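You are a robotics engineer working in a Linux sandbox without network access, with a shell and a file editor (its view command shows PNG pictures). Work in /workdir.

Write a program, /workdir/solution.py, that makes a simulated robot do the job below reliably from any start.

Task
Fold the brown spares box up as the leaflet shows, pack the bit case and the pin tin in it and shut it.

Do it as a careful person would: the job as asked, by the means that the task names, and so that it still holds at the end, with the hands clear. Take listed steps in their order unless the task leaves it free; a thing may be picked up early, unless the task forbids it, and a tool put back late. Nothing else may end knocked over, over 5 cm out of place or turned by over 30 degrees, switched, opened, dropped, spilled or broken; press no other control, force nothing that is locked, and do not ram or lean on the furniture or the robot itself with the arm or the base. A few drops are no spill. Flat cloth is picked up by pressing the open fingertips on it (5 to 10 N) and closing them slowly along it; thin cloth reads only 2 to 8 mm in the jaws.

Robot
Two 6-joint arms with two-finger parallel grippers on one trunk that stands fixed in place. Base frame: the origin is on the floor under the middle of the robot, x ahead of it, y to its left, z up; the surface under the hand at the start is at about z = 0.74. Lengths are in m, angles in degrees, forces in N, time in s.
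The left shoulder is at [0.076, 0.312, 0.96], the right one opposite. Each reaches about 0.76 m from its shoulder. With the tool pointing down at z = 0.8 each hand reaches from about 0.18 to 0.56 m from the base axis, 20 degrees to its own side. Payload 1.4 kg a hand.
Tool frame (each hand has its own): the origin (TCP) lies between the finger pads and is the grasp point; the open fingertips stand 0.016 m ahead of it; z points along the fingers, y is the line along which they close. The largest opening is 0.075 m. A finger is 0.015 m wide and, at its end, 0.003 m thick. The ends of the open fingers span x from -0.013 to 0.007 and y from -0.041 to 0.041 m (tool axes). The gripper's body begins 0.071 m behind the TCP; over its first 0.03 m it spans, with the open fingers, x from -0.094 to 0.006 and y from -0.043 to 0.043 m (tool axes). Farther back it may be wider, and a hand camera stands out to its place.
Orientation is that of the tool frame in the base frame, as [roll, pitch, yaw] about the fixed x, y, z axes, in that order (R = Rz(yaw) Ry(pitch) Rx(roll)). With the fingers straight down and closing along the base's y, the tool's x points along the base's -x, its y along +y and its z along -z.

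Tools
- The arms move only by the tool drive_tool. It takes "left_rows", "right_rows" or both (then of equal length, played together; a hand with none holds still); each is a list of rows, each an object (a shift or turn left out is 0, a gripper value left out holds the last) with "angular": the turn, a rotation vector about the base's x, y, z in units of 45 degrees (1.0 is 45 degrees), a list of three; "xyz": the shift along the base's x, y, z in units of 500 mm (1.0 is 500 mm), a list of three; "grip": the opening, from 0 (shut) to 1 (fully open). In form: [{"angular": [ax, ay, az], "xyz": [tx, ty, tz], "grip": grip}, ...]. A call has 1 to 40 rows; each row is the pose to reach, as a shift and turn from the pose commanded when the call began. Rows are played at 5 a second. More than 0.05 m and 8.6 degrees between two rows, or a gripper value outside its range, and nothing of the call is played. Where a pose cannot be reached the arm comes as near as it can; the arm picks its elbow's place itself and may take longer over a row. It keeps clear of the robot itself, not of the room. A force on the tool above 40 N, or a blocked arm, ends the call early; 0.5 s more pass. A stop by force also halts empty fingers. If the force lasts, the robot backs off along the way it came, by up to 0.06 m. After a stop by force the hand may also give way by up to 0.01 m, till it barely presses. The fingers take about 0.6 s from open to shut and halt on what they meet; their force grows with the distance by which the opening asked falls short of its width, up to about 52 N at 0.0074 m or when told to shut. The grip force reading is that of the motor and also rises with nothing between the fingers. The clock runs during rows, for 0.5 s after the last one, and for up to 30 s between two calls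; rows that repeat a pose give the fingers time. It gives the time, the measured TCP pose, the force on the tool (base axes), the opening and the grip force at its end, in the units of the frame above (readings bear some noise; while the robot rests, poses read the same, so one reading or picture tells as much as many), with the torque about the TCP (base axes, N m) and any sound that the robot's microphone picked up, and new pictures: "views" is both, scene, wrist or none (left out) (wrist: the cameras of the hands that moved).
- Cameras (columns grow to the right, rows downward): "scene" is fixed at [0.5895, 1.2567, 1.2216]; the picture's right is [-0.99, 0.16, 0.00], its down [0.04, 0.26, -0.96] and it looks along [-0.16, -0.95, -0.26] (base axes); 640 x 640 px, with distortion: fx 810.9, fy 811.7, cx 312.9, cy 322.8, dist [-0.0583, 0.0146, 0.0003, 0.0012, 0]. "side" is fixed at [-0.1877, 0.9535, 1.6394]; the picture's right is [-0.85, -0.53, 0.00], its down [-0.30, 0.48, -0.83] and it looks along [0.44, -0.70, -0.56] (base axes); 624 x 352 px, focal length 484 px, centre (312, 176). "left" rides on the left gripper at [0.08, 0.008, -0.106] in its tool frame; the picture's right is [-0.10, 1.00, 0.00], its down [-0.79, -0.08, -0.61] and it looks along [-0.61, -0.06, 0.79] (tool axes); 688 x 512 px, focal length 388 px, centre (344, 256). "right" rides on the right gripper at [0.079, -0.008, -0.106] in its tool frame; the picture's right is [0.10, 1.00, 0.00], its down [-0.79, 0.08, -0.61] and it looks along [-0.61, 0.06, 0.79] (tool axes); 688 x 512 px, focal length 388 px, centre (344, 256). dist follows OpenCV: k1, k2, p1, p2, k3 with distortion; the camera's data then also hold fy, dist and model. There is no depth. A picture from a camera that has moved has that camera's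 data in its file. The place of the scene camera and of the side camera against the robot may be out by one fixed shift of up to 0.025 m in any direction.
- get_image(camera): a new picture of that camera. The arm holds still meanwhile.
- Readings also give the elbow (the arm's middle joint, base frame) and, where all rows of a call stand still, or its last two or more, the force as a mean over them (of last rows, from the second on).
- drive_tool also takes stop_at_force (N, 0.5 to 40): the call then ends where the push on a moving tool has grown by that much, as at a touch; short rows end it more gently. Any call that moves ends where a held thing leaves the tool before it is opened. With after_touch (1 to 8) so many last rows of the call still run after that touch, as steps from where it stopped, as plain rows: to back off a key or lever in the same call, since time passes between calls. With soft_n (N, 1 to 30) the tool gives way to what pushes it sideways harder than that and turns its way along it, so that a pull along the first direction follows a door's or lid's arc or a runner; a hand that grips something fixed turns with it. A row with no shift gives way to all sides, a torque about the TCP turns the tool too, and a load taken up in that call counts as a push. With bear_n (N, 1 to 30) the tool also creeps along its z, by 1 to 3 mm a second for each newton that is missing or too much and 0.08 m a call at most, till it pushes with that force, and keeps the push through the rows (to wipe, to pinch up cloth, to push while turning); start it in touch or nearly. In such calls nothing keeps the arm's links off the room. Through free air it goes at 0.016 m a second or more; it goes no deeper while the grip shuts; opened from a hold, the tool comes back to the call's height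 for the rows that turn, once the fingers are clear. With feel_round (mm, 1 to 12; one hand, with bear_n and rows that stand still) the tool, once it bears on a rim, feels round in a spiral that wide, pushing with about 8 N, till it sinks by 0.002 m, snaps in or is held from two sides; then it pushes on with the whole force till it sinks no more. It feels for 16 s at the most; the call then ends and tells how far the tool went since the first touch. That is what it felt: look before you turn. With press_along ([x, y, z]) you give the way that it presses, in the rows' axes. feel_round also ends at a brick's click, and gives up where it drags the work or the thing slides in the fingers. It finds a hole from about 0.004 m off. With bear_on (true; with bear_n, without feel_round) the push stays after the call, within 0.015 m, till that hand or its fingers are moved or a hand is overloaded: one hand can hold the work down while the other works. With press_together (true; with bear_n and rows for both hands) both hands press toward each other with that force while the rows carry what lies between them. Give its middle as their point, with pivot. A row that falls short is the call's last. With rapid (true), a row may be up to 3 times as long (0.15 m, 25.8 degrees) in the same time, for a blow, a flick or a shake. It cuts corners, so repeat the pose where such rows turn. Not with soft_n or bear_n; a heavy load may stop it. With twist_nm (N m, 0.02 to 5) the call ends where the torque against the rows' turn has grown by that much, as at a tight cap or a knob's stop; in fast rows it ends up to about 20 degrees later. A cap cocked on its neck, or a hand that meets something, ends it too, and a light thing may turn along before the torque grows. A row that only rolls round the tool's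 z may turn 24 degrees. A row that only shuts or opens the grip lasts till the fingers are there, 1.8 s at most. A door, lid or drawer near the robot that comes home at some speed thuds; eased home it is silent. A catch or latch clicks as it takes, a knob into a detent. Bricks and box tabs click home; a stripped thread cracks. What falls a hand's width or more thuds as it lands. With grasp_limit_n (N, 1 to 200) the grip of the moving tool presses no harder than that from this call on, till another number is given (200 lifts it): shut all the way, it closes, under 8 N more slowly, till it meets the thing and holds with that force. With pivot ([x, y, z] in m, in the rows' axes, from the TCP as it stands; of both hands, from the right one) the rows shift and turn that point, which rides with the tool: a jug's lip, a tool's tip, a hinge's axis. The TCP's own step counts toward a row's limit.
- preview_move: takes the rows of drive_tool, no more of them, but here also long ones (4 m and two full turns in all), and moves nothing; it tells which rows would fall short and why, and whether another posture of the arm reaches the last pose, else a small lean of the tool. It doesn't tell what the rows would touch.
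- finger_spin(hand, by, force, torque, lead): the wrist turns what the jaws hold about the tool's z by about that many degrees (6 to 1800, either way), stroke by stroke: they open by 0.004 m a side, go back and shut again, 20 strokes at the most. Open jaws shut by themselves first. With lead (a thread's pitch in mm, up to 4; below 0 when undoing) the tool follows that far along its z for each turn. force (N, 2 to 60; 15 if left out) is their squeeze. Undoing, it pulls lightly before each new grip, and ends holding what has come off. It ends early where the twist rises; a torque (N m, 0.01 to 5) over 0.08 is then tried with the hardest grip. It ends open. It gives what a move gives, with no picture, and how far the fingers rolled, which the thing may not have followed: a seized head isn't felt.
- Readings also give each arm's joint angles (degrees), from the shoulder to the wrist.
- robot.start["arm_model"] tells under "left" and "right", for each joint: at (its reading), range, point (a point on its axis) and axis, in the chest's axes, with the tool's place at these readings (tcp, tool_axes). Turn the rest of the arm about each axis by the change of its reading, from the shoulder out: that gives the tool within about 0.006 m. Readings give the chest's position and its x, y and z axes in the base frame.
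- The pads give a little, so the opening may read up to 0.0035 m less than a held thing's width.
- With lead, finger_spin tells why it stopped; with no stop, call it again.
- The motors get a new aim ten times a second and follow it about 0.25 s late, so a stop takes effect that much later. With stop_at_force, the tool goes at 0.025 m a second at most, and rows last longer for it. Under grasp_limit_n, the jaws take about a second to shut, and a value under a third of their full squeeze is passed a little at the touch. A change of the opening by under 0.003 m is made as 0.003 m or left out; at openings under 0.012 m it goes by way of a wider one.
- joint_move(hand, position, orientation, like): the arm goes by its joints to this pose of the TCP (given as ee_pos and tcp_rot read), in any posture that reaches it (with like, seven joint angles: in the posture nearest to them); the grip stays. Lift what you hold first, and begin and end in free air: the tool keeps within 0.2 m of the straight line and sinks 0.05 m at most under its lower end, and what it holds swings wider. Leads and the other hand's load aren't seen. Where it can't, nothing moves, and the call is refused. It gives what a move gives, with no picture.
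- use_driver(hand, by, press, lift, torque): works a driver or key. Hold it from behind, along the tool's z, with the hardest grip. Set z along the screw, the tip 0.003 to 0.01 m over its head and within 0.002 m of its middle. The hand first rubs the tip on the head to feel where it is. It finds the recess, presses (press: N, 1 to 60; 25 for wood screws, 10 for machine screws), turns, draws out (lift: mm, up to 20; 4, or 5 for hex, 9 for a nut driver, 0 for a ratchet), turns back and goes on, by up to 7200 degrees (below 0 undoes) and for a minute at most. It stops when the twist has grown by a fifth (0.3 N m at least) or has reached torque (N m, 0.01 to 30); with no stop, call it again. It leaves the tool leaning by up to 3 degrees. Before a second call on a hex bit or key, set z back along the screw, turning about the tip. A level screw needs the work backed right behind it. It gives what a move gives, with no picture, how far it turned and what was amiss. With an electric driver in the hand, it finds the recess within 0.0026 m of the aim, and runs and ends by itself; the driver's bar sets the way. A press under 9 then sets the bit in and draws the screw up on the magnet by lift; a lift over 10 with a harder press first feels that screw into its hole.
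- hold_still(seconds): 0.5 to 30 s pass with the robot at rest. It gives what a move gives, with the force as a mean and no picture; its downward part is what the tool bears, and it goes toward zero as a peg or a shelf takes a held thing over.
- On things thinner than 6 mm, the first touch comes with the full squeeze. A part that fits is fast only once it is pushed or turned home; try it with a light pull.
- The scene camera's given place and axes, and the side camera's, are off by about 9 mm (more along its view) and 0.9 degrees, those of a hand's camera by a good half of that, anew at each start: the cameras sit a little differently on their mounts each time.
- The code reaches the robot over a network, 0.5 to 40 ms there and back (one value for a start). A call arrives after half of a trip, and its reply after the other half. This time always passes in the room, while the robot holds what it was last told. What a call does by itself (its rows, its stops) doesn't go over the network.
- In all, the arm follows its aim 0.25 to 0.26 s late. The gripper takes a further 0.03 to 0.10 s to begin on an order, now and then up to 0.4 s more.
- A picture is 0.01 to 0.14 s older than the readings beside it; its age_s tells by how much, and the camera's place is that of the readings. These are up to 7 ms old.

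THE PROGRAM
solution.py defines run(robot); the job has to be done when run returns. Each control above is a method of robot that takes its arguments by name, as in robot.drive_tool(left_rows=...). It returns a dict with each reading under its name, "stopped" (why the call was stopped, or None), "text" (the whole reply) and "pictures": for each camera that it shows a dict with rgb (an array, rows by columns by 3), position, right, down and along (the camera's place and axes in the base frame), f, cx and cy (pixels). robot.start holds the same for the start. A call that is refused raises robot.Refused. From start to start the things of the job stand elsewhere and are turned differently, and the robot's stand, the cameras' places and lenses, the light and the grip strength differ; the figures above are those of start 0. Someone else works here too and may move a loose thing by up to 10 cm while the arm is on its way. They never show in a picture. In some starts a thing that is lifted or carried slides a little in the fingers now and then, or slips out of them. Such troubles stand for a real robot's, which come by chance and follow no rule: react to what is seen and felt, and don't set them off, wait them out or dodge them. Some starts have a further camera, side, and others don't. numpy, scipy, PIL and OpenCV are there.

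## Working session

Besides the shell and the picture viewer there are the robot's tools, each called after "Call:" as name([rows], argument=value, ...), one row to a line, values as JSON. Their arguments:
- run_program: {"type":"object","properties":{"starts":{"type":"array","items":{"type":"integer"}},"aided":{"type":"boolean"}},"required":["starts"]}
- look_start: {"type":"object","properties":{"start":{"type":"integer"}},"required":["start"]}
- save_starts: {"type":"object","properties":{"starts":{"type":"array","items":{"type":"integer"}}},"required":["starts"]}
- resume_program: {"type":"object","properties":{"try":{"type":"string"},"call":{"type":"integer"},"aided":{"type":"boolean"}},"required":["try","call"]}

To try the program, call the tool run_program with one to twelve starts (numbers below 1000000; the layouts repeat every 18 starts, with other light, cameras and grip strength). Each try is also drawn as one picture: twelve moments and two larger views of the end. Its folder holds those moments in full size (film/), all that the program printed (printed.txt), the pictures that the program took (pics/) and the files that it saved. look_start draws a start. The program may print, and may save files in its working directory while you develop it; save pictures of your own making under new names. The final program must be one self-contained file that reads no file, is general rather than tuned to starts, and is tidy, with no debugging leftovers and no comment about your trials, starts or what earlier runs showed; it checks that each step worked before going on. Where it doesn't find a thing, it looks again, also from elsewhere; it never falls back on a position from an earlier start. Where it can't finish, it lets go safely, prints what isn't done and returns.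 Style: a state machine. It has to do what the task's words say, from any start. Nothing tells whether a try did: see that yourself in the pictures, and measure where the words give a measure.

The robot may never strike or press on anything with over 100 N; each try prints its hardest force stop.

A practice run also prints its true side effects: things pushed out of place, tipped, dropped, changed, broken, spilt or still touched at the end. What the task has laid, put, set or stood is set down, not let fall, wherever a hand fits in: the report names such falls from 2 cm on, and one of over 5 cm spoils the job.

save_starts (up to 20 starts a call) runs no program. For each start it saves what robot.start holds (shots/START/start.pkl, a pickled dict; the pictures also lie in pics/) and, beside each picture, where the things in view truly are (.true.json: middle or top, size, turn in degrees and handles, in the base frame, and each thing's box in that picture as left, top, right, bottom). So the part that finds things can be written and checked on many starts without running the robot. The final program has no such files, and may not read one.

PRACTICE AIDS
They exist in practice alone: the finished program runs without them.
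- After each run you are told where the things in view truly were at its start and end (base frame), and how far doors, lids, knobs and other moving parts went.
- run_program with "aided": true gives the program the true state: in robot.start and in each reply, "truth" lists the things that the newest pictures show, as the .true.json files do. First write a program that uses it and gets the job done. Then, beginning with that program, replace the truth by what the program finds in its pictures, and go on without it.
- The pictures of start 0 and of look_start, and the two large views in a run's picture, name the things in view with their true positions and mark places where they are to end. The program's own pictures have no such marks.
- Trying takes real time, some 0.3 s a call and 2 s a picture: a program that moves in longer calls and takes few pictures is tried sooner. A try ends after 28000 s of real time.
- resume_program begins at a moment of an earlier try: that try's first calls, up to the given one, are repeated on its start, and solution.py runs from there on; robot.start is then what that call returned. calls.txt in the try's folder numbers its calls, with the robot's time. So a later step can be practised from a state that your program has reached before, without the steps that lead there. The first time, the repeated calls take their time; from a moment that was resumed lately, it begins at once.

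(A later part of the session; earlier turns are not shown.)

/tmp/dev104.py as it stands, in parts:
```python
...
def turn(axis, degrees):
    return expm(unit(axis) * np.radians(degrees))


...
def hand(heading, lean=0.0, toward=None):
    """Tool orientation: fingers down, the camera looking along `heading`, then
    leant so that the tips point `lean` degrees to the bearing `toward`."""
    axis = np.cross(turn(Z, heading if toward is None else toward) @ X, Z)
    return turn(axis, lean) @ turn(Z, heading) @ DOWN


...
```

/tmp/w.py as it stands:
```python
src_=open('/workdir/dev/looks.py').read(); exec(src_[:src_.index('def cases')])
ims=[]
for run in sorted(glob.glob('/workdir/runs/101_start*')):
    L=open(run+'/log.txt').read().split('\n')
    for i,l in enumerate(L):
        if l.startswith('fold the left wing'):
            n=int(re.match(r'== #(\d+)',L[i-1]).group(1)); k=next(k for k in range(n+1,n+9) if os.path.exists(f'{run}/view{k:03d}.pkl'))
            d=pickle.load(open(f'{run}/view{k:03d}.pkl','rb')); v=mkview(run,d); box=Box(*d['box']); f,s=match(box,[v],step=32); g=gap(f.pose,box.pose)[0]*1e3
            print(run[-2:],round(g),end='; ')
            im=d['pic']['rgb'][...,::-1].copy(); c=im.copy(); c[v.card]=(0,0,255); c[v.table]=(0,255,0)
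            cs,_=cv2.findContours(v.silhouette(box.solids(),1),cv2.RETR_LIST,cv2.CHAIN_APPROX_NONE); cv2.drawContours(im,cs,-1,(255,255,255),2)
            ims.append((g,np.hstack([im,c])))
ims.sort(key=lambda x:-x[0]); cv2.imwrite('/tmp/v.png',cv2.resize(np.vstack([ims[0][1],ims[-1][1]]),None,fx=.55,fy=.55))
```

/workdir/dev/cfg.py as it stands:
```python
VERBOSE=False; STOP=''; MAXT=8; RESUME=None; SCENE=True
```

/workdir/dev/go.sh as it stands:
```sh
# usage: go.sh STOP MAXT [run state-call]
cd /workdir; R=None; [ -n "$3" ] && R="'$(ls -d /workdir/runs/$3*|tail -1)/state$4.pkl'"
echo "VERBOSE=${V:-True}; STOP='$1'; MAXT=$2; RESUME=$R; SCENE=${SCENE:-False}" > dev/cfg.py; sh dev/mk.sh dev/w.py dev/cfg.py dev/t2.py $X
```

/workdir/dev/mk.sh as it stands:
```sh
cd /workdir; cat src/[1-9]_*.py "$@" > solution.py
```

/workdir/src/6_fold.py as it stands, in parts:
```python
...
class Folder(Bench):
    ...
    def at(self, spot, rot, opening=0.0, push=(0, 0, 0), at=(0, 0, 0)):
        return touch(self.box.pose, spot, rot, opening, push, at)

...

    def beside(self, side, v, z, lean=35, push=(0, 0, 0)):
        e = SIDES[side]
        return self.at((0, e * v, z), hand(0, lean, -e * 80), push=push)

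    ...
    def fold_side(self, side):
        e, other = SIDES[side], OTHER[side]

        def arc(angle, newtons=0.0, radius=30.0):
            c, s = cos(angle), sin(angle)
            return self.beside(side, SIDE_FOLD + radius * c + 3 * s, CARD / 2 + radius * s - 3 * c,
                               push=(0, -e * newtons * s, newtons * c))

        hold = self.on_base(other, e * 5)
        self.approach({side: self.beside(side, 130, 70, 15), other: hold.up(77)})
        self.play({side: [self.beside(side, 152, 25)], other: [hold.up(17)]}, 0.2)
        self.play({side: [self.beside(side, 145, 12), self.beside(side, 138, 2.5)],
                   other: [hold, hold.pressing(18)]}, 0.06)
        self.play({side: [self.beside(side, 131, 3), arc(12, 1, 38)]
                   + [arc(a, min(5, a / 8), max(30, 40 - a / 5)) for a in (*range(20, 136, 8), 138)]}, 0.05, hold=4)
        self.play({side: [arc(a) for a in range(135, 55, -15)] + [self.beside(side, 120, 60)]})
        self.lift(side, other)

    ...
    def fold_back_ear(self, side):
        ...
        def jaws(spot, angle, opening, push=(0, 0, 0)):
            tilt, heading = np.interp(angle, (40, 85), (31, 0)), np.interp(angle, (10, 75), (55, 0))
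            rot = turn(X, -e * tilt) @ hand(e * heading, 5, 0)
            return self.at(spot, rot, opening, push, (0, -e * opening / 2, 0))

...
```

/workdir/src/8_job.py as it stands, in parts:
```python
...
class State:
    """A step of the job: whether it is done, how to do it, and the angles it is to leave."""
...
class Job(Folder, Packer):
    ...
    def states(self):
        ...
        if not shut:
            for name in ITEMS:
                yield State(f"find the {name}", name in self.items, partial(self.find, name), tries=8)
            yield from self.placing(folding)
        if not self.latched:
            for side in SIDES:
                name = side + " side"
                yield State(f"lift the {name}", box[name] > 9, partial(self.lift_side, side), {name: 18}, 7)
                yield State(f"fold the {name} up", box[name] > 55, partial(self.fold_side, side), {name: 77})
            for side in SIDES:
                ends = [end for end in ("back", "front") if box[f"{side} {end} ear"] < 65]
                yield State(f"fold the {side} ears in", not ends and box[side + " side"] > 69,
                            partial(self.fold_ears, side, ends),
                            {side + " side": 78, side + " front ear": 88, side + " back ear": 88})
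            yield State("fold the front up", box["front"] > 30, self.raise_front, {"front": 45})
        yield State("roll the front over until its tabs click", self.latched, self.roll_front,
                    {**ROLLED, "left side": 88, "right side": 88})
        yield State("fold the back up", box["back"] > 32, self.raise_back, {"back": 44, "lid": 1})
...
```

```bash
cd /workdir; cp -r src /tmp/src_107; python3 - <<'EOF'
s=open('src/6_fold.py').read()
old="""            tilt, heading = np.interp(angle, (40, 85), (31, 0)), np.interp(angle, (10, 75), (55, 0))
            rot = turn(X, -e * tilt) @ hand(e * heading, 5, 0)
"""
new="""            rot = turn(X, -e * np.interp(angle, (0, 45, 85), (18, 26, 0))) @ hand(0, 5)
"""
assert old in s
open('src/6_fold.py','w').write(s.replace(old,new))
EOF
python3 dev/dry2.py v 7 | head -9; grep -n "^==" -A1 runs/107_start79/log.txt | grep -v "^--" | cut -c1-100 | head -24; sed -n 50,69p runs/107_start79/log.txt | cut -c1-200; sed -n 86,108p runs/107_start79/log.txt | cut -c1-200; V=True sh dev/go.sh 'front up' 3 107_start79 136
```

```text
7  put the box in place  deck=25#3 easel=27#3 vias 1 t21 cpu0.3
7  move the pin tin out of  carry left [350. 390.] 17  vias 2 t39 cpu0.4
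7  lift the left side   vias 0 t58 cpu0.2
7  fold the left side up   vias 0 t83 cpu0.3
7  lift the right side  rm=11#5 vias 0 t103 cpu0.3
7 !! fold the right side up  easel=1#3 fore=4#3 vias 0 t127 cpu0.3
7  fold the left ears in  deck=4#12 lm=10#10 vias 0 t177 cpu0.3
7 !! fold the right ears in  deck=4#12 easel=9#13 fore=17#5 vias 0 t227 cpu0.4
7  fold the front up  deck=10#2 easel=30#4 lm=4#12 z=29#12 vias 0 t265 cpu0.4
1:== #0 t=0 real=0
2-find the blank
7:== #54 t=71 real=108 bc [ 231.5 -153.6] err[ 3.9 -1.9] -0 pt [473.9 343.9] err[-9. -5.] 1
8-put the box in place
15:== #67 t=91 real=139 bc [ 231.5 -153.6] err[ 3.9 -1.9] -0 pt [474.  343.1] err[-8.2 -4.8] 1
16-move the pin tin out of the way
19:== #81 t=118 real=172 bc [ 231.5 -153.6] err[ 3.9 -1.9] -0 pt [342.9 399.4] err[ 3.8 -9.4] 1
20-lift the left side
26:== #92 t=139 real=202 bc [ 231.5 -153.6] err[ 3.9 -1.9] -0 pt [343.2 398.8] err[ 3.7 -8.8] 1
27-lift the left side
34:== #103 t=160 real=230 bc [ 231.5 -153.6] err[ 3.9 -1.9] -0 pt [343.3 397.5] err[ 3.9 -7.4] 2
35-fold the left side up
41:== #114 t=185 real=260 bc [ 231.5 -153.6] err[ 3.9 -1.9] -0 pt [347.3 397.9] err[ 0.  -6.8] 2
42-lift the right side
49:== #125 t=206 real=289 bc [ 231.5 -153.6] err[ 3.9 -1.9] -0 pt [347.3 397.9] err[ 0.  -6.8] 2
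50-fold the right side up
57:== #136 t=232 real=322 bc [ 231.5 -153.6] err[ 3.9 -1.9] -0 pt [343.1 398.9] err[ 3.8 -8.9] 1
58-fold the left ears in
70:== #156 t=285 real=410 bc [ 231.5 -153.6] err[ 3.9 -1.9] -0 pt [344.4 399.2] err[ 2.4 -8.8] 2
71-fold the right ears in
77:== #171 t=309 real=441 bc [ 231.5 -153.6] err[ 3.9 -1.9] -0 pt [343.7 398.9] err[ 3.2 -8.7] 2
78-fold the right ears in
85:== #186 t=333 real=471 bc [ 231.5 -153.6] err[ 3.9 -1.9] -0 pt [343.8 399.4] err[ 3.  -9.2] 2
86-fold the right ears in
fold the right side up
  #129 >> None ['the right forearm leant on something, up to 4 N']
  #129 l [-1.6 -4.1  3.6] F[-1  0 21] w0.0/38  box[1 -1 -0]
  #130 r [  0.3 -71.1  26.7] F[ 0 -4  4] w0.0/42 rbe=-3 rfe=-3 rs=136 box[1 -1 -0]
  #131 rbe=-1 rfe=-1 rs=78 box[1 -1 -0]
   refine 425 1.0
  #135 t=232 saw [386.   88.8] -0.5 box[1 -1 -0] rs=78/78 
== #136 t=232 real=322 bc [ 231.5 -153.6] err[ 3.9 -1.9] -0 pt [343.1 398.9] err[ 3.8 -8.9] 1
fold the left ears in
  #141 r [ -4.8 -52.9   0.9] F[ 0  0 21] w0.0/42  box[1 -1 -0]
  #143 l [64.9 62.5 22.1] F[-1  0  0] w51.2/0 lbe=100 ls=80 box[1 -1 -0]
  #144 l [32.8 65.2 16.7] F[2 0 0] w58.0/0 lbe=145 ls=77 box[1 -1 -0]
  #145 lbe=163 ls=87 box[1 -1 -0]
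  #146 lbe=92 ls=74 box[1 -1 -0]
  #148 l [-28.5  72.1  23.6] F[0 0 0] w0.0/38 lfe=153 ls=70 box[1 -1 -0]
  #149 lfe=86 box[1 -1 -0]
  #150 l [-0.6 90.1 30.9] F[0 2 1] w0.0/38 ls=92 box[1 -1 -0]
  #151 ls=78 box[1 -1 -0]
   refine 441 0.94
  #155 t=285 saw [385.9  86.6] -0.7 box[1 2 0] ls=76/78 lfe=88/86 lbe=91/92 
fold the right ears in
  #191 l [-3.  51.5  3.5] F[ 0  0 24] w0.0/41  box[1 1 -1]
  #192 >> None ['the right wrist leant on something, up to 10 N']
  #193 r [ 66.  -60.   24.3] F[3 2 0] w51.2/1 rbe=98 rs=80 box[1 1 -1]
  #194 r [ 31.8 -69.1  16.9] F[2 1 0] w58.2/0 rbe=149 rs=76 box[1 1 -1]
  #195 rbe=164 rs=84 box[1 1 -1]
  #196 rbe=92 rs=74 box[1 1 -1]
  #198 r [-30.1 -74.2  21.3] F[-1  0  0] w0.0/42 rfe=155 rs=71 box[1 1 -1]
  #199 rfe=87 box[1 1 -1]
  #200 r [  1.  -92.1  34.9] F[-1 -3  1] w0.0/42 rs=92 box[1 1 -1]
  #201 rs=78 box[1 1 -1]
   refine 486 1.0
  #205 t=387 saw [388.5  90. ] -0.8 box[0 -1 -1] rs=81/78 rfe=88/87 rbe=91/92 
== #206 t=387 real=539 bc [ 231.5 -153.6] err[ 3.9 -1.9] -0 pt [344.  399.2] err[ 2.8 -9. ] 1
fold the front up
  #210 rs=81 box[1 2 -1]
  #211 rs=64 box[2 4 -1] t5
  #213 rs=86 box[0 0 -1] t5
  #214 rs=78 box[0 0 -1] t3
  #218 r [-19.3 -28.7  -0.8] F[-1  0 23] w0.0/42 fw=17 box[0 1 -1]
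  #219 >> None ['left hand out of reach, approached as far as the arm can: row 10 (row 10: joint 4 at its end (1 is at the shoulder); short by 0.006 m and 1.0 degrees)']
  #219 l [-82.7  81.6  51.2] F[-9  5 -2] w74.9/0 fw=74 ls=79 box[2 0 -2]
  #220 fw=36 ls=78 box[2 0 -2]
```

```bash
cd /workdir; for f in runs/10[57]_start*/log.txt; do awk -v f=$f '/^[a-z]/{st=$0} /leant/{print f, st, substr($0,1,14), substr($0,index($0,"[")) }' $f; done | cut -c1-200; sed -i 's/return self.at((0, e \* v, z), hand(0, lean, -e \* 80), push=push)/return self.at((0, e * v, z), hand(0, lean, -e * 64), push=push)/' src/6_fold.py; python3 dev/dry2.py v 7
```

```text
runs/105_start102/log.txt fold the right ears in   #143 >> None ['the right forearm leant on something, up to 7 N']
runs/107_start115/log.txt fold the right side up   #117 >> None ['the right forearm leant on something, up to 8 N']
runs/107_start115/log.txt fold the right side up   #118 >> None ['the right forearm leant on something, up to 5 N']
runs/107_start115/log.txt fold the right ears in   #151 >> None ['the right wrist leant on something, up to 12 N']
runs/107_start79/log.txt fold the right side up   #129 >> None ['the right forearm leant on something, up to 4 N']
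runs/107_start79/log.txt fold the right ears in   #162 >> stop ['the right wrist leant on something, up to 12 N']
runs/107_start79/log.txt fold the right ears in   #177 >> stop ['the right wrist leant on something, up to 11 N']
runs/107_start79/log.txt fold the right ears in   #192 >> None ['the right wrist leant on something, up to 10 N']
7  put the box in place  deck=25#3 easel=27#3 vias 1 t21 cpu0.4
7  move the pin tin out of  carry left [350. 390.] 17  vias 2 t39 cpu0.4
7  lift the left side   vias 0 t58 cpu0.2
7  fold the left side up   vias 0 t83 cpu0.3
7  lift the right side  rm=11#5 vias 0 t103 cpu0.2
7 !! fold the right side up  easel=3#4 vias 0 t127 cpu0.2
7  fold the left ears in  deck=4#12 lm=10#10 vias 0 t177 cpu0.4
7  fold the right ears in  deck=4#12 easel=17#5 fore=17#5 vias 0 t227 cpu0.4
7  fold the front up  deck=10#2 easel=30#4 lm=4#12 z=29#12 vias 0 t266 cpu0.3
7  roll the front over unti  deck=0#8 gap=26#21 vias 0 t310 cpu0.3
7  put the box in place   vias 1 t329 cpu0.3
7  fold the back up   vias 0 t362 cpu0.3
7  crease the lid  air=24#15 deck=12#5 lm=10#6 vias 0 t390 cpu0.2
7 !! fold the left wing in  air=13#15 easel=1#1 fore=-0#14 vias 0 t436 cpu0.3
7  fold the right wing in  air=7#15 vias 0 t480 cpu0.3
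7  fold the flap in  lm=2#9 z=28#5 vias 0 t512 cpu0.2
7  pack the bit case tow right [ 290. -110.] deck=18#3 vias 1 t527 cpu0.9
7  pack the bit case carry right [344.3  70.3] 7 deck=7#3 vias 0 t542 cpu0.3
7  pack the pin tin carry left [335.5 141.7] 7 deck=21#3 vias 0 t560 cpu0.4
7  shut the lid  air=28#1 deck=5#6 vias 1 t599 cpu0.4
[[204.0, 217.0], [175.0, 224.0], [-104.0, 192.0], [-122.0, 117.0], [-97.0, -133.0], [-15.0, -174.0], [101.0, -127.0], [204.0, 182.0]]
```

```bash
cd /workdir; sed -i 's/hand(0, lean, -e \* 64), push=push)/hand(-e * 10, lean, -e * 66), push=push)/; s/(18, 26, 0))) @ hand(0, 5)/(17, 26, 0))) @ hand(0, np.interp(angle, (0, 45), (14, 5)))/' src/6_fold.py; awk 'length>120' src/*.py; (python3 dev/dry2.py v 7 > /tmp/a7 &  python3 dev/dry2.py v 12 15 > /tmp/a12 & wait); cat /tmp/a7 /tmp/a12 | grep -v "^\[\["
```

```text
7  put the box in place  deck=25#3 easel=27#3 vias 1 t21 cpu0.3
7  move the pin tin out of  carry left [350. 390.] 17  vias 2 t39 cpu0.3
7  lift the left side   vias 0 t58 cpu0.2
7  fold the left side up   vias 0 t82 cpu0.2
7  lift the right side  rm=11#5 vias 0 t102 cpu0.2
7 !! fold the right side up  easel=3#3 vias 0 t126 cpu0.3
7  fold the left ears in  deck=4#12 lm=10#10 vias 0 t175 cpu0.3
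7  fold the right ears in  deck=4#12 easel=24#5 fore=25#5 vias 0 t223 cpu0.4
7  fold the front up  deck=10#2 easel=30#4 lm=4#12 z=29#12 vias 0 t262 cpu0.3
7  roll the front over unti  deck=0#8 gap=26#21 vias 0 t307 cpu0.3
7  put the box in place   vias 1 t326 cpu0.3
7  fold the back up   vias 0 t358 cpu0.3
7  crease the lid  air=24#15 deck=12#5 lm=10#6 vias 0 t386 cpu0.2
7 !! fold the left wing in  air=13#1 easel=2#2 fore=-0#14 vias 0 t431 cpu0.3
7  fold the right wing in  air=7#15 vias 0 t475 cpu0.3
7  fold the flap in  lm=2#9 z=28#5 vias 0 t507 cpu0.2
7  pack the bit case tow right [ 290. -110.] deck=18#3 vias 1 t522 cpu0.9
7  pack the bit case carry right [344.3  70.3] 7 deck=7#3 vias 0 t537 cpu0.3
7  pack the pin tin carry left [335.5 141.7] 7 deck=21#3 vias 0 t554 cpu0.4
7  shut the lid  air=28#1 deck=8#6 vias 1 t593 cpu0.4
12  put the box in place  deck=11#2 vias 1 t21 cpu0.4
12  move the pin tin out of  carry left [350. 390.] 17  vias 2 t41 cpu0.4
12  lift the left side   vias 0 t61 cpu0.2
12  fold the left side up   vias 0 t85 cpu0.2
12  lift the right side  rm=11#5 vias 0 t104 cpu0.2
12  fold the right side up  fore=27#2 vias 0 t128 cpu0.3
12  fold the left ears in  deck=4#12 lm=10#10 vias 0 t177 cpu0.3
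12  fold the right ears in  deck=4#12 vias 0 t226 cpu0.4
12  fold the front up  deck=10#2 lm=4#12 z=29#12 vias 0 t265 cpu0.3
12  roll the front over unti  deck=0#8 gap=26#21 vias 0 t309 cpu0.3
12  put the box in place   vias 2 t329 cpu0.3
12  fold the back up   vias 0 t361 cpu0.2
12  crease the lid  air=24#15 deck=12#5 lm=10#6 vias 0 t390 cpu0.2
12 !! fold the left wing in  air=13#1 easel=14#14 vias 0 t435 cpu0.4
12  fold the right wing in  air=7#15 easel=19#10 vias 0 t479 cpu0.3
12  fold the flap in  lm=2#9 z=28#5 vias 0 t510 cpu0.2
12 !! pack the bit case tow right [ 346. -109.] easel=11#2 vias 0 t523 cpu0.6
12  pack the bit case carry right [344.3  70.3] -173  vias 0 t540 cpu0.3
12  pack the pin tin carry left [335.5 141.7] 7 deck=21#3 vias 2 t559 cpu0.5
12  shut the lid  air=28#1 deck=8#6 vias 1 t598 cpu0.4
15 !! move the bit case out of tow right [ 570. -150.] easel=6#4 wall=13#3 vias 4 t14 cpu1.1
15  move the pin tin out of  carry left [350. 390.] -163  vias 0 t29 cpu0.3
15  put the box in place  deck=13#3 vias 0 t49 cpu0.4
15  lift the left side   vias 0 t69 cpu0.3
15  fold the left side up   vias 0 t93 cpu0.2
15  lift the right side  rm=11#5 vias 0 t113 cpu0.2
15  fold the right side up   vias 0 t137 cpu0.2
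15  fold the left ears in  deck=4#12 lm=10#10 vias 0 t185 cpu0.4
15  fold the right ears in  deck=4#12 vias 0 t234 cpu0.4
15  fold the front up  deck=10#2 lm=4#12 z=29#12 vias 0 t273 cpu0.4
15  roll the front over unti  deck=0#8 gap=26#21 vias 0 t317 cpu0.4
15  put the box in place   vias 0 t336 cpu0.2
15  fold the back up   vias 0 t368 cpu0.3
15  crease the lid  air=24#15 deck=12#5 lm=9#6 vias 0 t396 cpu0.2
15  fold the left wing in  air=13#1 vias 0 t441 cpu0.4
15  fold the right wing in  air=7#15 vias 0 t485 cpu0.4
15  fold the flap in  lm=2#9 z=28#5 vias 0 t517 cpu0.3
15  pack the bit case tow right [ 350. -110.] easel=24#3 wall=14#2 vias 0 t531 cpu0.6
15  pack the bit case carry right [344.3  70.3] -173  vias 0 t548 cpu0.3
15  pack the pin tin carry left [335.5 141.7] -173 deck=21#3 vias 0 t565 cpu0.4
15  shut the lid  air=28#1 deck=8#6 vias 1 t604 cpu0.4
```

```bash
cd /workdir; V=False sh dev/go.sh '' 12; cat dev/cfg.py; grep -n -B12 -A12 "fell short" runs/107_start115/log.txt | cut -c1-260; head -12 runs/107_start114/log.txt | cut -c1-200
```

```text
VERBOSE=False; STOP=''; MAXT=12; RESUME=None; SCENE=False
156-fold the flap in
157-  #302 iw=102 box[4 1 -1]
158-  #303 r [-65.7 -53.1  22.9] F[1 0 1] w8.9/29  box[-1 -4 -1]
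159-  #304 r [-62.2 -51.1  23.4] F[2 2 0] w8.9/30  box[5 0 -0] t11
160-  #307 lf=-2 box[4 -1 -0] t11
161-  #308 r [-60.1 -53.2  20.3] F[-2  0  8] w8.9/30 bw=28 lf=107 box[5 -1 -1]
162-  #309 bw=45 lf=60 box[5 -1 -1]
163-   refine 419 0.98
164-  #315 t=639 saw [344.7 105.3] 7.0 box[1 -1 -1] flap=64/60 
165-== #316 t=639 real=1031 bc [ 230.6 -151.7] err[1.6 1.1] -0 pt [344.7 398.3] err[ 3.8 -8.2] 1
166-pack the bit case
167-  #321 >> None ["right hand out of reach, approached as far as the arm can: row 7 (row 7: the arm would meet the robot's body; short by 0.018 m and 2.0 degrees)"]
168:  trouble: the right hand fell short
169-   refine 418 0.92
170-  #329 t=662 saw [344.2 104.7] 6.7 box[1 -0 -1]  
171-== #330 t=662 real=1056 bc [ 232.  -154.5] err[-20.9  -4.5] -0 pt [343.8 397.3] err[ 4.9 -7.5] 0
172-pack the bit case
173-   refine 419 0.93
174-  #350 t=701 saw [344.4 105.3] 7.1 box[1 -1 -2]  
175-== #351 t=701 real=1104 bc [347.4  69.5] err[-0.3  3.2] 1 pt [343.5 398.8] err[ 4.8 -9. ] 1
176-pack the pin tin
177-   refine 411 0.95
178-  #368 t=729 saw [344.5 105.3] 6.9 box[1 -1 -1]  
179-== #369 t=729 real=1140 bc [347.4  68. ] err[-0.1  4.6] 1 pt [342. 140.] err[1.  4.6] 0
180-shut the lid
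== #0 t=0 real=0
find the blank
  trouble: too few good pictures of the blank
== #39 t=55 real=76
find the blank
cal rms 1.03 mean 0.77 18 [-0.3 -5.2 10.4] [ 0.3 -0.2  0.  -1.   1.7  1.8] [-5.8 -0.1  0.1] [-2.3 -3.4 -4.1] [-0.3 -0.4 -0.5  2.6 -0.7  0.9] [ 5.5  0.1 -3.4]
   refine 498 0.99
  #92 t=121 saw [327.2 -14.1] 2.3 box[5 -0 1]  
off [-4.8 -0.1] -0.7
== #93 t=121 real=179 bc [635.7 -97.7] err[-1.8  2.8] 1 pt [453.5 265.7] err[-7.3  6.3] -0
put the box in place
  #97 l [ 68.9 220.4   3.8] F[-4 -3 12] w0.0/46 r [62.7 -5.4  4.4] F[-1 -3  8] w0.0/42  box[60 88 -2]
```

Call:
run_program(starts=[79,102], aided=true)

```text
start 79: the program ran to its end; ended at 394 s after 190 calls; force stops 0; side effects: none; picture: runs/108_start79/film.png
truly, at the start (base frame, m): brown spares box middle [0.336, 0.039, 0.741], turned -94.0 degrees; bit case middle [0.237, -0.151, 0.749], turned 40.0 degrees; brown spares box inside top [0.338, 0.039, 0.743], turned -94.0 degrees; pin tin middle [0.475, 0.345, 0.749], turned -90.0 degrees; brown spares box right side middle [0.328, -0.074, 0.741], turned to 0.0 degrees (shut 90.0, open 0.0); brown spares box right back ear middle [0.41, -0.08, 0.741], turned to 0.0 degrees (shut 90.0, open 0.0); brown spares box right front ear middle [0.243, -0.067, 0.741], turned to -0.0 degrees (shut 90.0, open 0.0); brown spares box back wall middle [0.419, 0.033, 0.741], turned to -0.0 degrees (shut 90.0, open 0.0); brown spares box front wall middle [0.253, 0.046, 0.741], turned to -0.0 degrees (shut 90.0, open 0.0); brown spares box right lid wing middle [0.492, -0.076, 0.741], turned to 0.0 degrees (shut 90.0, open 0.0); brown spares box wall top middle [0.229, 0.048, 0.741], turned to -0.0 degrees (shut 90.0, open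 0.0); brown spares box inner wall middle [0.204, 0.05, 0.741], turned to 0.0 degrees (shut 90.0, open 0.0); brown spares box lid middle [0.497, 0.027, 0.741], turned to -0.0 degrees (shut 90.0, open 0.0); brown spares box left side middle [0.345, 0.152, 0.741], turned to 0.0 degrees (shut 90.0, open 0.0); brown spares box left back ear middle [0.428, 0.145, 0.741], turned to 0.0 degrees (shut 90.0, open 0.0); brown spares box left front ear middle [0.26, 0.159, 0.741], turned to -0.0 degrees (shut 90.0, open 0.0)
truly, at the end (base frame, m): brown spares box middle [0.389, 0.097, 0.741], turned -88.0 degrees; bit case middle [0.237, -0.151, 0.749], turned 40.0 degrees; brown spares box inside top [0.391, 0.097, 0.743], turned -88.0 degrees; pin tin middle [0.345, 0.398, 0.749], turned -163.0 degrees; box leaflet middle [0.498, -0.345, 0.873], turned -88.0 degrees; brown spares box left front ear middle [0.326, 0.165, 0.768], turned to 84.6 degrees (shut 90.0, open 0.0); brown spares box left side middle [0.386, 0.193, 0.763], turned to 77.9 degrees (shut 90.0, open 0.0); brown spares box left back ear middle [0.444, 0.171, 0.768], turned to 91.7 degrees (shut 90.0, open 0.0); brown spares box inner wall middle [0.256, 0.093, 0.742], turned to -0.0 degrees (shut 90.0, open 0.0); brown spares box wall top middle [0.281, 0.094, 0.742], turned to -0.0 degrees (shut 90.0, open 0.0); brown spares box front wall middle [0.306, 0.094, 0.742], turned to 0.0 degrees (shut 90.0, open 0.0); brown spares box right front ear middle [0.307, -0.012, 0.757], turned to -1.4 degrees (shut 90.0, open 0.0); brown spares box right side middle [0.392, -0.009, 0.757], turned to 47.2 degrees (shut 90.0, open 0.0); brown spares box back wall middle [0.472, 0.1, 0.742], turned to 0.1 degrees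 (shut 90.0, open 0.0)
truly, parts that move: brown spares box right side turns from 90 (shut) to 0 (open) degrees: 0 at the start, 0 to 108.1 on the way, 47.2 at the end; brown spares box right back ear turns from 90 (shut) to 0 (open) degrees: 0 at the start, -2.2 to 135.8 on the way, 61.9 at the end; brown spares box right front ear turns from 90 (shut) to 0 (open) degrees: -0 at the start, -1.5 to 0.5 on the way, -1.4 at the end; brown spares box back wall turns from 90 (shut) to 0 (open) degrees: -0 at the start, -0 to 0.4 on the way, 0.1 at the end; brown spares box front wall turns from 90 (shut) to 0 (open) degrees: -0 at the start, -0 to 0.3 on the way, 0 at the end; brown spares box right lid wing turns from 90 (shut) to 0 (open) degrees: 0 at the start, 0 to 0 on the way, 0 at the end; brown spares box wall top turns from 90 (shut) to 0 (open) degrees: -0 at the start, -0 to -0 on the way, -0 at the end; brown spares box inner wall turns from 90 (shut) to 0 (open) degrees: 0 at the start, 0 to 0 on the way, -0 at the end
calls 190 real 561 troubles 4 Not done: fold the right side up; fold the right ears in; fold the front up; roll the front over until its tabs click; fold the back up; crease the lid; fold the left wing in; fold the right wing in;

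start 102: the program ran to its end; ended at 327 s after 179 calls; force stops 2, the hardest at 40 N; side effects: none; picture: runs/108_start102/film.png
truly, at the start (base frame, m): brown spares box middle [0.295, 0.058, 0.741], turned -96.0 degrees; bit case middle [0.466, -0.145, 0.749], turned 157.0 degrees; brown spares box inside top [0.297, 0.058, 0.743], turned -96.0 degrees; pin tin middle [0.35, 0.321, 0.749], turned 86.0 degrees; box leaflet middle [0.426, -0.421, 0.873], turned -83.0 degrees; brown spares box left side middle [0.307, 0.17, 0.741], turned to 0.0 degrees (shut 90.0, open 0.0); brown spares box left back ear middle [0.389, 0.162, 0.741], turned to 0.0 degrees (shut 90.0, open 0.0); brown spares box left front ear middle [0.222, 0.179, 0.741], turned to -0.0 degrees (shut 90.0, open 0.0); brown spares box left lid wing middle [0.469, 0.143, 0.741], turned to 0.0 degrees (shut 90.0, open 0.0); brown spares box back wall middle [0.378, 0.049, 0.741], turned to -0.0 degrees (shut 90.0, open 0.0); brown spares box front wall middle [0.212, 0.066, 0.741], turned to -0.0 degrees (shut 90.0, open 0.0); brown spares box wall top middle [0.188, 0.069, 0.741], turned to -0.0 degrees (shut 90.0, open 0.0); brown spares box lid middle [0.456, 0.041, 0.741], turned to -0.0 degrees (shut 90.0, open 0.0); brown spares box inner wall middle [0.163, 0.072, 0.741], turned to 0.0 degrees (shut 90.0, open 0.0); brown spares box lid flap middle [0.529, 0.034, 0.741], turned to 0.0 degrees (shut 90.0, open 0.0); brown spares box right side middle [0.284, -0.055, 0.741], turned to 0.0 degrees (shut 90.0, open 0.0)
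truly, at the end (base frame, m): brown spares box middle [0.386, 0.093, 0.742], turned -89.0 degrees; bit case middle [0.466, -0.145, 0.749], turned 157.0 degrees; brown spares box inside top [0.387, 0.093, 0.743], turned -89.0 degrees; pin tin middle [0.346, 0.392, 0.749], turned 18.0 degrees; box leaflet middle [0.426, -0.421, 0.873], turned -83.0 degrees; brown spares box left front ear middle [0.298, 0.188, 0.762], turned to -1.2 degrees (shut 90.0, open 0.0); brown spares box left side middle [0.384, 0.189, 0.763], turned to 77.7 degrees (shut 90.0, open 0.0); brown spares box inner wall middle [0.253, 0.09, 0.742], turned to -0.0 degrees (shut 90.0, open 0.0); brown spares box wall top middle [0.277, 0.09, 0.742], turned to -0.0 degrees (shut 90.0, open 0.0); brown spares box left back ear middle [0.466, 0.191, 0.762], turned to -1.3 degrees (shut 90.0, open 0.0); brown spares box front wall middle [0.302, 0.091, 0.742], turned to 0.1 degrees (shut 90.0, open 0.0); brown spares box right front ear middle [0.303, -0.021, 0.747], turned to 0.1 degrees (shut 90.0, open 0.0); brown spares box right side middle [0.388, -0.02, 0.747], turned to 15.5 degrees (shut 90.0, open 0.0); brown spares box back wall middle [0.469, 0.094, 0.742], turned to -0.1 degrees (shut 90.0, open 0.0)
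truly, parts that move: brown spares box left side turns from 90 (shut) to 0 (open) degrees: 0 at the start, 0 to 135.6 on the way, 77.7 at the end; brown spares box left back ear turns from 90 (shut) to 0 (open) degrees: 0 at the start, -2.4 to 1.1 on the way, -1.3 at the end; brown spares box left front ear turns from 90 (shut) to 0 (open) degrees: -0 at the start, -2.4 to 0.7 on the way, -1.2 at the end; brown spares box left lid wing turns from 90 (shut) to 0 (open) degrees: 0 at the start, 0 to 0 on the way, 0 at the end; brown spares box back wall turns from 90 (shut) to 0 (open) degrees: -0 at the start, -0.1 to 0.2 on the way, -0.1 at the end; brown spares box front wall turns from 90 (shut) to 0 (open) degrees: -0 at the start, -0 to 0.1 on the way, 0.1 at the end; brown spares box wall top turns from 90 (shut) to 0 (open) degrees: -0 at the start, -0 to -0 on the way, -0 at the end; brown spares box lid turns from 90 (shut) to 0 (open) degrees: -0 at the start, -0.1 to 0.1 on the way, 0 at the end
calls 179 real 436 troubles 5 Not done: fold the right side up; fold the left ears in; fold the right ears in; fold the front up; roll the front over until its tabs click; fold the back up; crease the lid; fold the left wing in; f
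```

```bash
cd /workdir; for s in 79 102; do echo "--- $s"; awk '/lift the left side/{p=1} p' runs/108_start$s/log.txt | grep -v "refine\|^==" | cut -c1-190 | head -70; done
```

```text
--- 79
lift the left side
  #82 l [ 0.1 67.1  1.5] F[ 1 -4 26] w72.8/0  box[1 1 -0]
  #83 l [ 0.5 68.7  1.6] F[ 0  2 22] w68.9/14 ls=2 box[1 3 -0]
  #84 l [-0.4 71.4  0.8] F[-1  1 21] w55.1/6 ls=36 box[1 3 -0]
  #85 ls=14 box[1 2 -0]
  #88 t=140 saw [383.6  85. ] -1.0 box[1 -1 -1] ls=15/14 
fold the left side up
  #92 r [-2.5  3.1  1.7] F[ 2  1 18] w0.0/41  box[1 -1 -1]
  #93 l [-1.5 68.8 26.2] F[-1  3  5] w0.0/37 lbe=-2 lfe=-2 ls=136 box[1 -1 -1]
  #94 ls=78 box[1 -1 -1]
  #98 t=164 saw [385.2  83.3] -1.2 box[-1 1 -0] ls=79/78 
lift the right side
  #102 r [ -0.9 -67.1  -1.2] F[-1  2 21] w74.1/0  box[-1 1 -0]
  #103 r [ -2.9 -67.5  -1. ] F[ 0 -1 21] w68.4/9 rs=2 box[-1 -1 -0]
  #104 r [ -0.8 -68.7  -1.5] F[-2 -2 21] w54.9/7 rs=35 box[-1 -1 -0]
  #105 rs=14 box[-1 -0 -0]
  #108 t=185 saw [383.1  84.5] -1.0 box[1 -2 -1] rs=17/14 
fold the right side up
  #112 l [-1.3 -2.   3.7] F[ 0  0 22] w0.0/41  box[1 -2 -1]
  #113 r [   2.3 -128.4    5.4] F[ -1 -16  10] w0.0/41 rs=12 box[1 1 0]
  #114 rs=15 box[1 1 0]
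  #118 t=210 saw [384.  87.] -0.3 box[0 -1 -0] rs=17/15 
fold the right side up
  #122 l [-1.8 -3.8  4. ] F[ 0  0 21] w0.0/42  box[0 -1 -0]
  #123 r [ -0.1 -87.4  16.9] F[ 0 -7  5] w0.0/38 rs=108 box[0 1 -0]
  #124 rs=61 box[0 1 -0]
  #128 t=235 saw [384.1  88. ] -0.0 box[0 -0 -1] rs=62/61 
fold the left ears in
  #133 r [ -3.5 -51.1   1.2] F[ 0  0 21] w0.0/40  box[0 -0 -1]
  #135 l [67.4 63.4 21. ] F[3 0 0] w50.7/0 lbe=98 ls=88 box[0 -0 -1]
  #136 l [33.6 66.7 17.6] F[2 0 0] w57.5/0 lbe=144 ls=78 box[0 -0 -1]
  #137 lbe=163 ls=88 box[0 -0 -1]
  #138 lbe=92 ls=75 box[0 -0 -1]
  #140 l [-29.4  71.1  23.9] F[-2 -1  0] w0.0/42 lfe=150 ls=70 box[0 -0 -1]
  #141 lfe=85 box[0 -0 -1]
  #142 l [-0.2 91.4 30.7] F[-1  2  1] w0.0/42 ls=92 box[0 -0 -1]
  #143 ls=78 box[0 -0 -1]
  #147 t=285 saw [383.9  86.8] -0.2 box[0 1 -0] ls=76/78 lfe=86/85 lbe=91/92 
fold the right ears in
  #152 l [-2.2 51.7  3.5] F[ 1  0 23] w0.0/40  box[0 1 -0]
  #153 rbe=-2 rs=28 box[0 1 -0]
  #154 r [ 66.2 -65.   23.1] F[1 0 0] w51.0/0 rbe=103 rs=58 box[2 2 2]
  #155 r [ 30.6 -67.   15.2] F[ 4  3 -1] w58.0/0 rbe=127 rs=37 box[2 2 2]
  #156 rbe=136 rs=33 box[1 2 1]
  #157 >> stopped in row 7 (right hand): the held thing left the tool; the commanded pose is now the measured one []
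  #158 l [-0.3 51.2  4. ] F[-1  1 26] w0.0/40 rbe=61 box[2 2 1]
  #159 rs=14 box[2 2 1]
  #160 r [-28.9 -77.3  22. ] F[-1  0  0] w0.0/39 rfe=-2 rs=33 box[2 2 1]
  #162 r [  2.  -78.7  36.4] F[-1 -1  0] w0.0/40  box[2 2 1]
  #169 t=340 saw [385.8  89.1] 1.0 box[1 -0 -1] rs=34/33 rfe=-1/-2 rbe=65/62 
fold the right side up
  #173 l [-3.7 -3.8  3.6] F[ 0  1 23] w0.0/41  box[1 -0 -1]
  #174 r [  2.3 -92.9  11. ] F[ 1 -8  2] w0.0/40 rs=86 box[1 -0 -1]
  #175 rs=47 box[1 -0 -1]
  #179 t=365 saw [385.5  89.4] 1.0 box[1 -1 -1] rs=47/47 
fold the right side up
  #183 l [-2.5 -1.5  4.1] F[ 1  0 21] w0.0/40  box[1 -1 -1]
  #184 r [  2.2 -92.6  11.8] F[ 0 -7  3] w0.0/41 rs=89 box[1 -1 -1]
  #185 rs=47 box[1 -1 -1]
  #189 t=390 saw [385.5  89.5] 1.0 box[1 -1 -1] rs=48/47 
Not done: fold the right side up; fold the right ears in; fold the front up; roll the front over until its tabs click; fold the back up; crease the lid; fold the left wing in; fold the right
--- 102
lift the left side
  #82 l [ 0.7 66.7  1.7] F[ 0 -3 24] w74.2/0  box[0 0 -0]
  #83 l [-0.1 67.5  1.6] F[-1  1 22] w70.3/13 ls=2 box[0 2 -0]
  #84 l [-1.  67.7  2.2] F[ 1  0 20] w59.0/8 ls=41 box[0 2 -0]
  #85 ls=16 box[0 2 -0]
  #88 t=138 saw [385.5  91.9] -2.5 box[-1 -0 -0] ls=16/16 
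fold the left side up
  #92 r [-4.4  2.   2. ] F[ 0 -2 19] w0.0/42  box[-1 -0 -0]
  #93 l [-0.7 70.4 25.8] F[0 4 4] w0.0/42 lbe=-2 lfe=-2 ls=136 box[-1 -0 -0]
  #94 ls=78 box[-1 -0 -0]
  #98 t=162 saw [386.6  90.6] -2.8 box[-2 1 0] ls=80/78 
lift the right side
  #102 r [  1.9 -67.2   0.1] F[ 0  4 23] w74.0/0  box[-1 1 0]
  #103 r [ -0.2 -68.3   0.2] F[-1 -1 22] w69.0/11 rs=2 box[-2 -2 0]
  #104 r [  1.  -66.    0.7] F[ 1  0 21] w61.7/9 rs=37 box[-2 -2 0]
  #105 rs=14 box[-2 -2 0]
  #108 t=183 saw [384.7  90.1] -2.4 box[0 -1 -0] rs=15/14 
fold the right side up
  #112 l [-2.6 -2.3  4.2] F[ 0  1 21] w0.0/41  box[0 -1 -0]
  #113 >> stopped in row 17 (right hand): the force on the tool passed its limit at 40 N (the readings are from after the stop); the commanded pose is now the measured one []
  trouble: stopped in row 17 (right hand): the force on the tool passed its limit at 40 N (the readings are from after the stop); the commanded pose is now the measured one
  #122 t=206 saw [386.  100.4] -2.8 box[0 -1 0] rs=13/13 
put the box in place
  #127 ls=80 box[0 -1 0]
  #128 l [-16.3  82.7  24. ] F[1 0 2] w2.0/54  box[-2 -11 3]
  #129 ls=78 box[1 2 0]
  #133 t=227 saw [383.8  89.2] -0.1 box[1 -1 0]  
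fold the right side up
  #137 l [-1.9 -2.7  4.2] F[-1  0 20] w0.0/40  box[1 -1 0]
  #138 r [   1.1 -129.2    6. ] F[ -2 -17  11] w0.0/41 rs=9 box[1 1 0]
  #139 rs=15 box[1 1 0]
  #143 t=252 saw [384.9  91. ] 0.3 box[0 -0 -0] rs=14/15 
fold the right side up
  #147 l [-1.5 -3.7  4.1] F[ 0  1 21] w0.0/37  box[0 -0 -0]
  #148 r [   1.  -129.     5.9] F[ -2 -17  11] w0.0/42 rs=10 box[0 1 -0]
  #149 rs=15 box[0 1 -0]
  #153 t=277 saw [385.1  92.6] 0.5 box[-0 -1 -0] rs=15/15 
fold the right side up
  #157 l [-3.2 -2.3  3.9] F[ 0  0 21] w0.0/40  box[-0 -1 -0]
  #158 >> stopped in row 18 (right hand): the force on the tool passed its limit at 40 N (the readings are from after the stop); the commanded pose is now the measured one []
  trouble: stopped in row 18 (right hand): the force on the tool passed its limit at 40 N (the readings are from after the stop); the commanded pose is now the measured one
  #167 t=301 saw [386.1 103.5] 0.8 box[0 -1 1] rs=15/16 
put the box in place
  #172 ls=80 box[0 -1 1]
  #173 l [-10.9  79.2  24.2] F[-1  0  1] w2.0/55  box[-2 -16 -0]
  #174 ls=78 box[1 1 0]
  #178 t=322 saw [383.8  87.5] 0.3 box[1 0 -0]  
Not done: fold the right side up; fold the left ears in; fold the right ears in; fold the front up; roll the front over until its tabs click; fold the back up; crease the lid; fold the left 
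```

```bash
cd /workdir; python3 - <<'EOF'
s=open('src/6_fold.py').read()
old="return self.at((0, e * v, z), hand(-e * 10, lean, -e * 66), push=push)"
assert old in s
s=s.replace(old,"return self.at((0, e * v, z), turn(X, -e * lean) @ hand(0, 0.45 * lean), push=push)")
s=s.replace("def beside(self, side, v, z, lean=35,","def beside(self, side, v, z, lean=36,")
open('src/6_fold.py','w').write(s)
s=open('src/8_job.py').read()
old="""                yield State(f"fold the {name} up", box[name] > 55, partial(self.fold_side, side), {name: 77})
"""
new="""                upright = box[name] > (55 if box[side + " back ear"] > 30 else 67)
                yield State(f"fold the {name} up", upright, partial(self.fold_side, side), {name: 77})
"""
assert old in s
open('src/8_job.py','w').write(s.replace(old,new))
EOF
(python3 dev/dry2.py v 7 > /tmp/a7 &  python3 dev/dry2.py v 12 > /tmp/a12 & wait); cat /tmp/a7 /tmp/a12 | grep -v "^\[\["; grep -h -A4 "^fold the .* side up" runs/107_start1*/log.txt | grep "s=13" | cut -c1-100
```

```text
7  put the box in place  deck=25#3 easel=27#3 vias 1 t21 cpu0.4
7  move the pin tin out of  carry left [350. 390.] 17  vias 2 t39 cpu0.4
7  lift the left side   vias 0 t58 cpu0.3
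7  fold the left side up   vias 0 t83 cpu0.3
7  lift the right side  rm=11#5 vias 0 t103 cpu0.2
7 !! fold the right side up  easel=2#4 vias 0 t128 cpu0.3
7  fold the left ears in  deck=4#12 lm=10#10 vias 0 t178 cpu0.4
7  fold the right ears in  deck=4#12 easel=15#13 fore=25#5 vias 0 t227 cpu0.4
7  fold the front up  deck=10#2 easel=30#4 lm=4#12 z=29#12 vias 0 t266 cpu0.4
7  roll the front over unti  deck=0#8 gap=26#21 vias 0 t311 cpu0.3
7  put the box in place   vias 1 t330 cpu0.3
7  fold the back up   vias 0 t363 cpu0.3
7  crease the lid  air=24#15 deck=12#5 lm=10#6 vias 0 t391 cpu0.3
7 !! fold the left wing in  air=13#15 easel=1#1 fore=-0#14 vias 0 t437 cpu0.4
7  fold the right wing in  air=7#15 vias 0 t481 cpu0.4
7  fold the flap in  lm=2#9 z=28#5 vias 0 t513 cpu0.3
7  pack the bit case tow right [ 290. -110.] deck=18#3 vias 1 t528 cpu0.9
7  pack the bit case carry right [344.3  70.3] 7 deck=7#3 vias 0 t543 cpu0.3
7  pack the pin tin carry left [335.5 141.7] 7 deck=21#3 vias 0 t560 cpu0.3
7  shut the lid  air=28#1 deck=6#6 vias 1 t600 cpu0.4
12  put the box in place  deck=11#2 vias 1 t21 cpu0.4
12  move the pin tin out of  carry left [350. 390.] 17  vias 2 t41 cpu0.4
12  lift the left side   vias 0 t61 cpu0.2
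12  fold the left side up   vias 0 t86 cpu0.3
12  lift the right side  rm=11#5 vias 0 t105 cpu0.2
12  fold the right side up  fore=11#2 vias 0 t130 cpu0.3
12  fold the left ears in  deck=4#12 lm=10#10 vias 0 t180 cpu0.4
12  fold the right ears in  deck=4#12 vias 0 t230 cpu0.4
12  fold the front up  deck=10#2 lm=4#12 z=29#12 vias 0 t269 cpu0.4
12  roll the front over unti  deck=0#8 gap=26#21 vias 0 t313 cpu0.3
12  put the box in place   vias 2 t333 cpu0.3
12  fold the back up   vias 0 t366 cpu0.3
12  crease the lid  air=24#15 deck=12#5 lm=10#6 vias 0 t395 cpu0.2
12 !! fold the left wing in  air=13#15 easel=14#14 vias 0 t440 cpu0.4
12  fold the right wing in  air=7#15 easel=19#10 vias 0 t485 cpu0.4
12  fold the flap in  lm=2#9 z=28#5 vias 0 t516 cpu0.3
12 !! pack the bit case tow right [ 346. -109.] easel=11#2 vias 0 t529 cpu0.6
12  pack the bit case carry right [344.3  70.3] -173  vias 0 t546 cpu0.3
12  pack the pin tin carry left [335.5 141.7] 7 deck=21#3 vias 2 t565 cpu0.4
12  shut the lid  air=28#1 deck=6#6 vias 1 t605 cpu0.4
  #123 l [-2.1 67.9 23.2] F[0 1 3] w0.0/41 ls=133 box[1 -3 -1]
  #145 r [ -0.  -71.2  27.1] F[-2 -4  5] w0.0/40 rbe=-5 rfe=-5 rs=137 box[1 -3 -0]
  #145 l [-0.2 72.8 24.8] F[0 4 4] w0.0/38 lbe=-3 lfe=-3 ls=136 box[1 -2 -0]
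  #167 r [ -0.2 -69.5  27.3] F[ 0 -4  4] w0.0/37 rbe=-3 rfe=-3 rs=136 box[2 -2 -1]
  #97 l [-1.2 70.2 25.2] F[-1  3  4] w0.0/42 lbe=-2 lfe=-2 ls=135 box[-0 -0 -0]
  #119 r [ -0.7 -71.   26.4] F[-1 -4  5] w0.0/38 rbe=-3 rfe=-3 rs=136 box[-0 -1 1]
  #110 l [-2.1 71.8 24.5] F[0 4 5] w0.0/38 lbe=-2 lfe=-2 ls=136 box[0 -1 0]
  #132 r [ -0.2 -70.3  28.9] F[ 0 -5  4] w0.0/39 rbe=-3 rfe=-3 rs=136 box[1 -1 0]
  #117 l [-1.8 70.8 24.1] F[0 4 4] w0.0/40 lfe=-2 ls=135 box[0 -2 -0]
  #139 r [ -2.2 -72.   24.6] F[ 0 -4  2] w0.0/39 rbe=-3 rfe=-3 rs=136 box[2 -3 -0]
  #97 l [-2.  69.6 23.9] F[0 3 5] w0.0/42 ls=134 box[-2 -0 1]
  #119 r [ -0.6 -71.5  25.5] F[ 0 -4  5] w0.0/41 rbe=-3 rfe=-3 rs=136 box[-0 -1 1]
  #136 l [-2.6 70.5 24.2] F[1 3 4] w0.0/45 lbe=-2 lfe=-2 ls=135 box[-0 -2 -0]
  #158 r [ -1.7 -67.8  25.9] F[ 0 -3  3] w0.0/44 rs=135 box[1 -2 -0]
  #97 l [-3.  69.  24.4] F[0 3 4] w0.0/39 lbe=-2 lfe=-2 ls=136 box[1 0 -1]
  #119 r [  1.5 -72.5  27.1] F[-1 -5  4] w0.0/41 rbe=-5 rfe=-5 rs=137 box[2 -1 -1]
  #122 l [-3.1 70.6 24.7] F[-1  4  4] w0.0/38 lbe=-2 lfe=-2 ls=136 box[-2 -3 1]
  #144 r [ -0.5 -70.4  26. ] F[-1 -5  4] w0.0/40 rbe=-4 rfe=-4 rs=136 box[0 -3 1]
  #106 l [-3.1 69.8 24.6] F[-1  4  4] w0.0/38 lbe=-2 lfe=-2 ls=135 box[1 -2 0]
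  #128 r [ -0.  -71.2  26. ] F[ 0 -3  4] w0.0/38 rbe=-3 rfe=-3 rs=136 box[1 -3 0]
  #110 l [-2.7 69.5 23.1] F[0 3 4] w0.0/39 ls=134 box[1 -2 0]
  #132 r [ -0.6 -71.6  26.3] F[ 0 -4  4] w0.0/44 rbe=-5 rfe=-5 rs=137 box[1 -3 -0]
```

```bash
cd /workdir; sed -i 's/self.play({side: \[self.beside(side, 152, 25)\], other/self.play({side: [self.beside(side, 151, 25, 28)], other/' src/6_fold.py; V=False sh dev/go.sh '' 5
```

```text
(no output)
```

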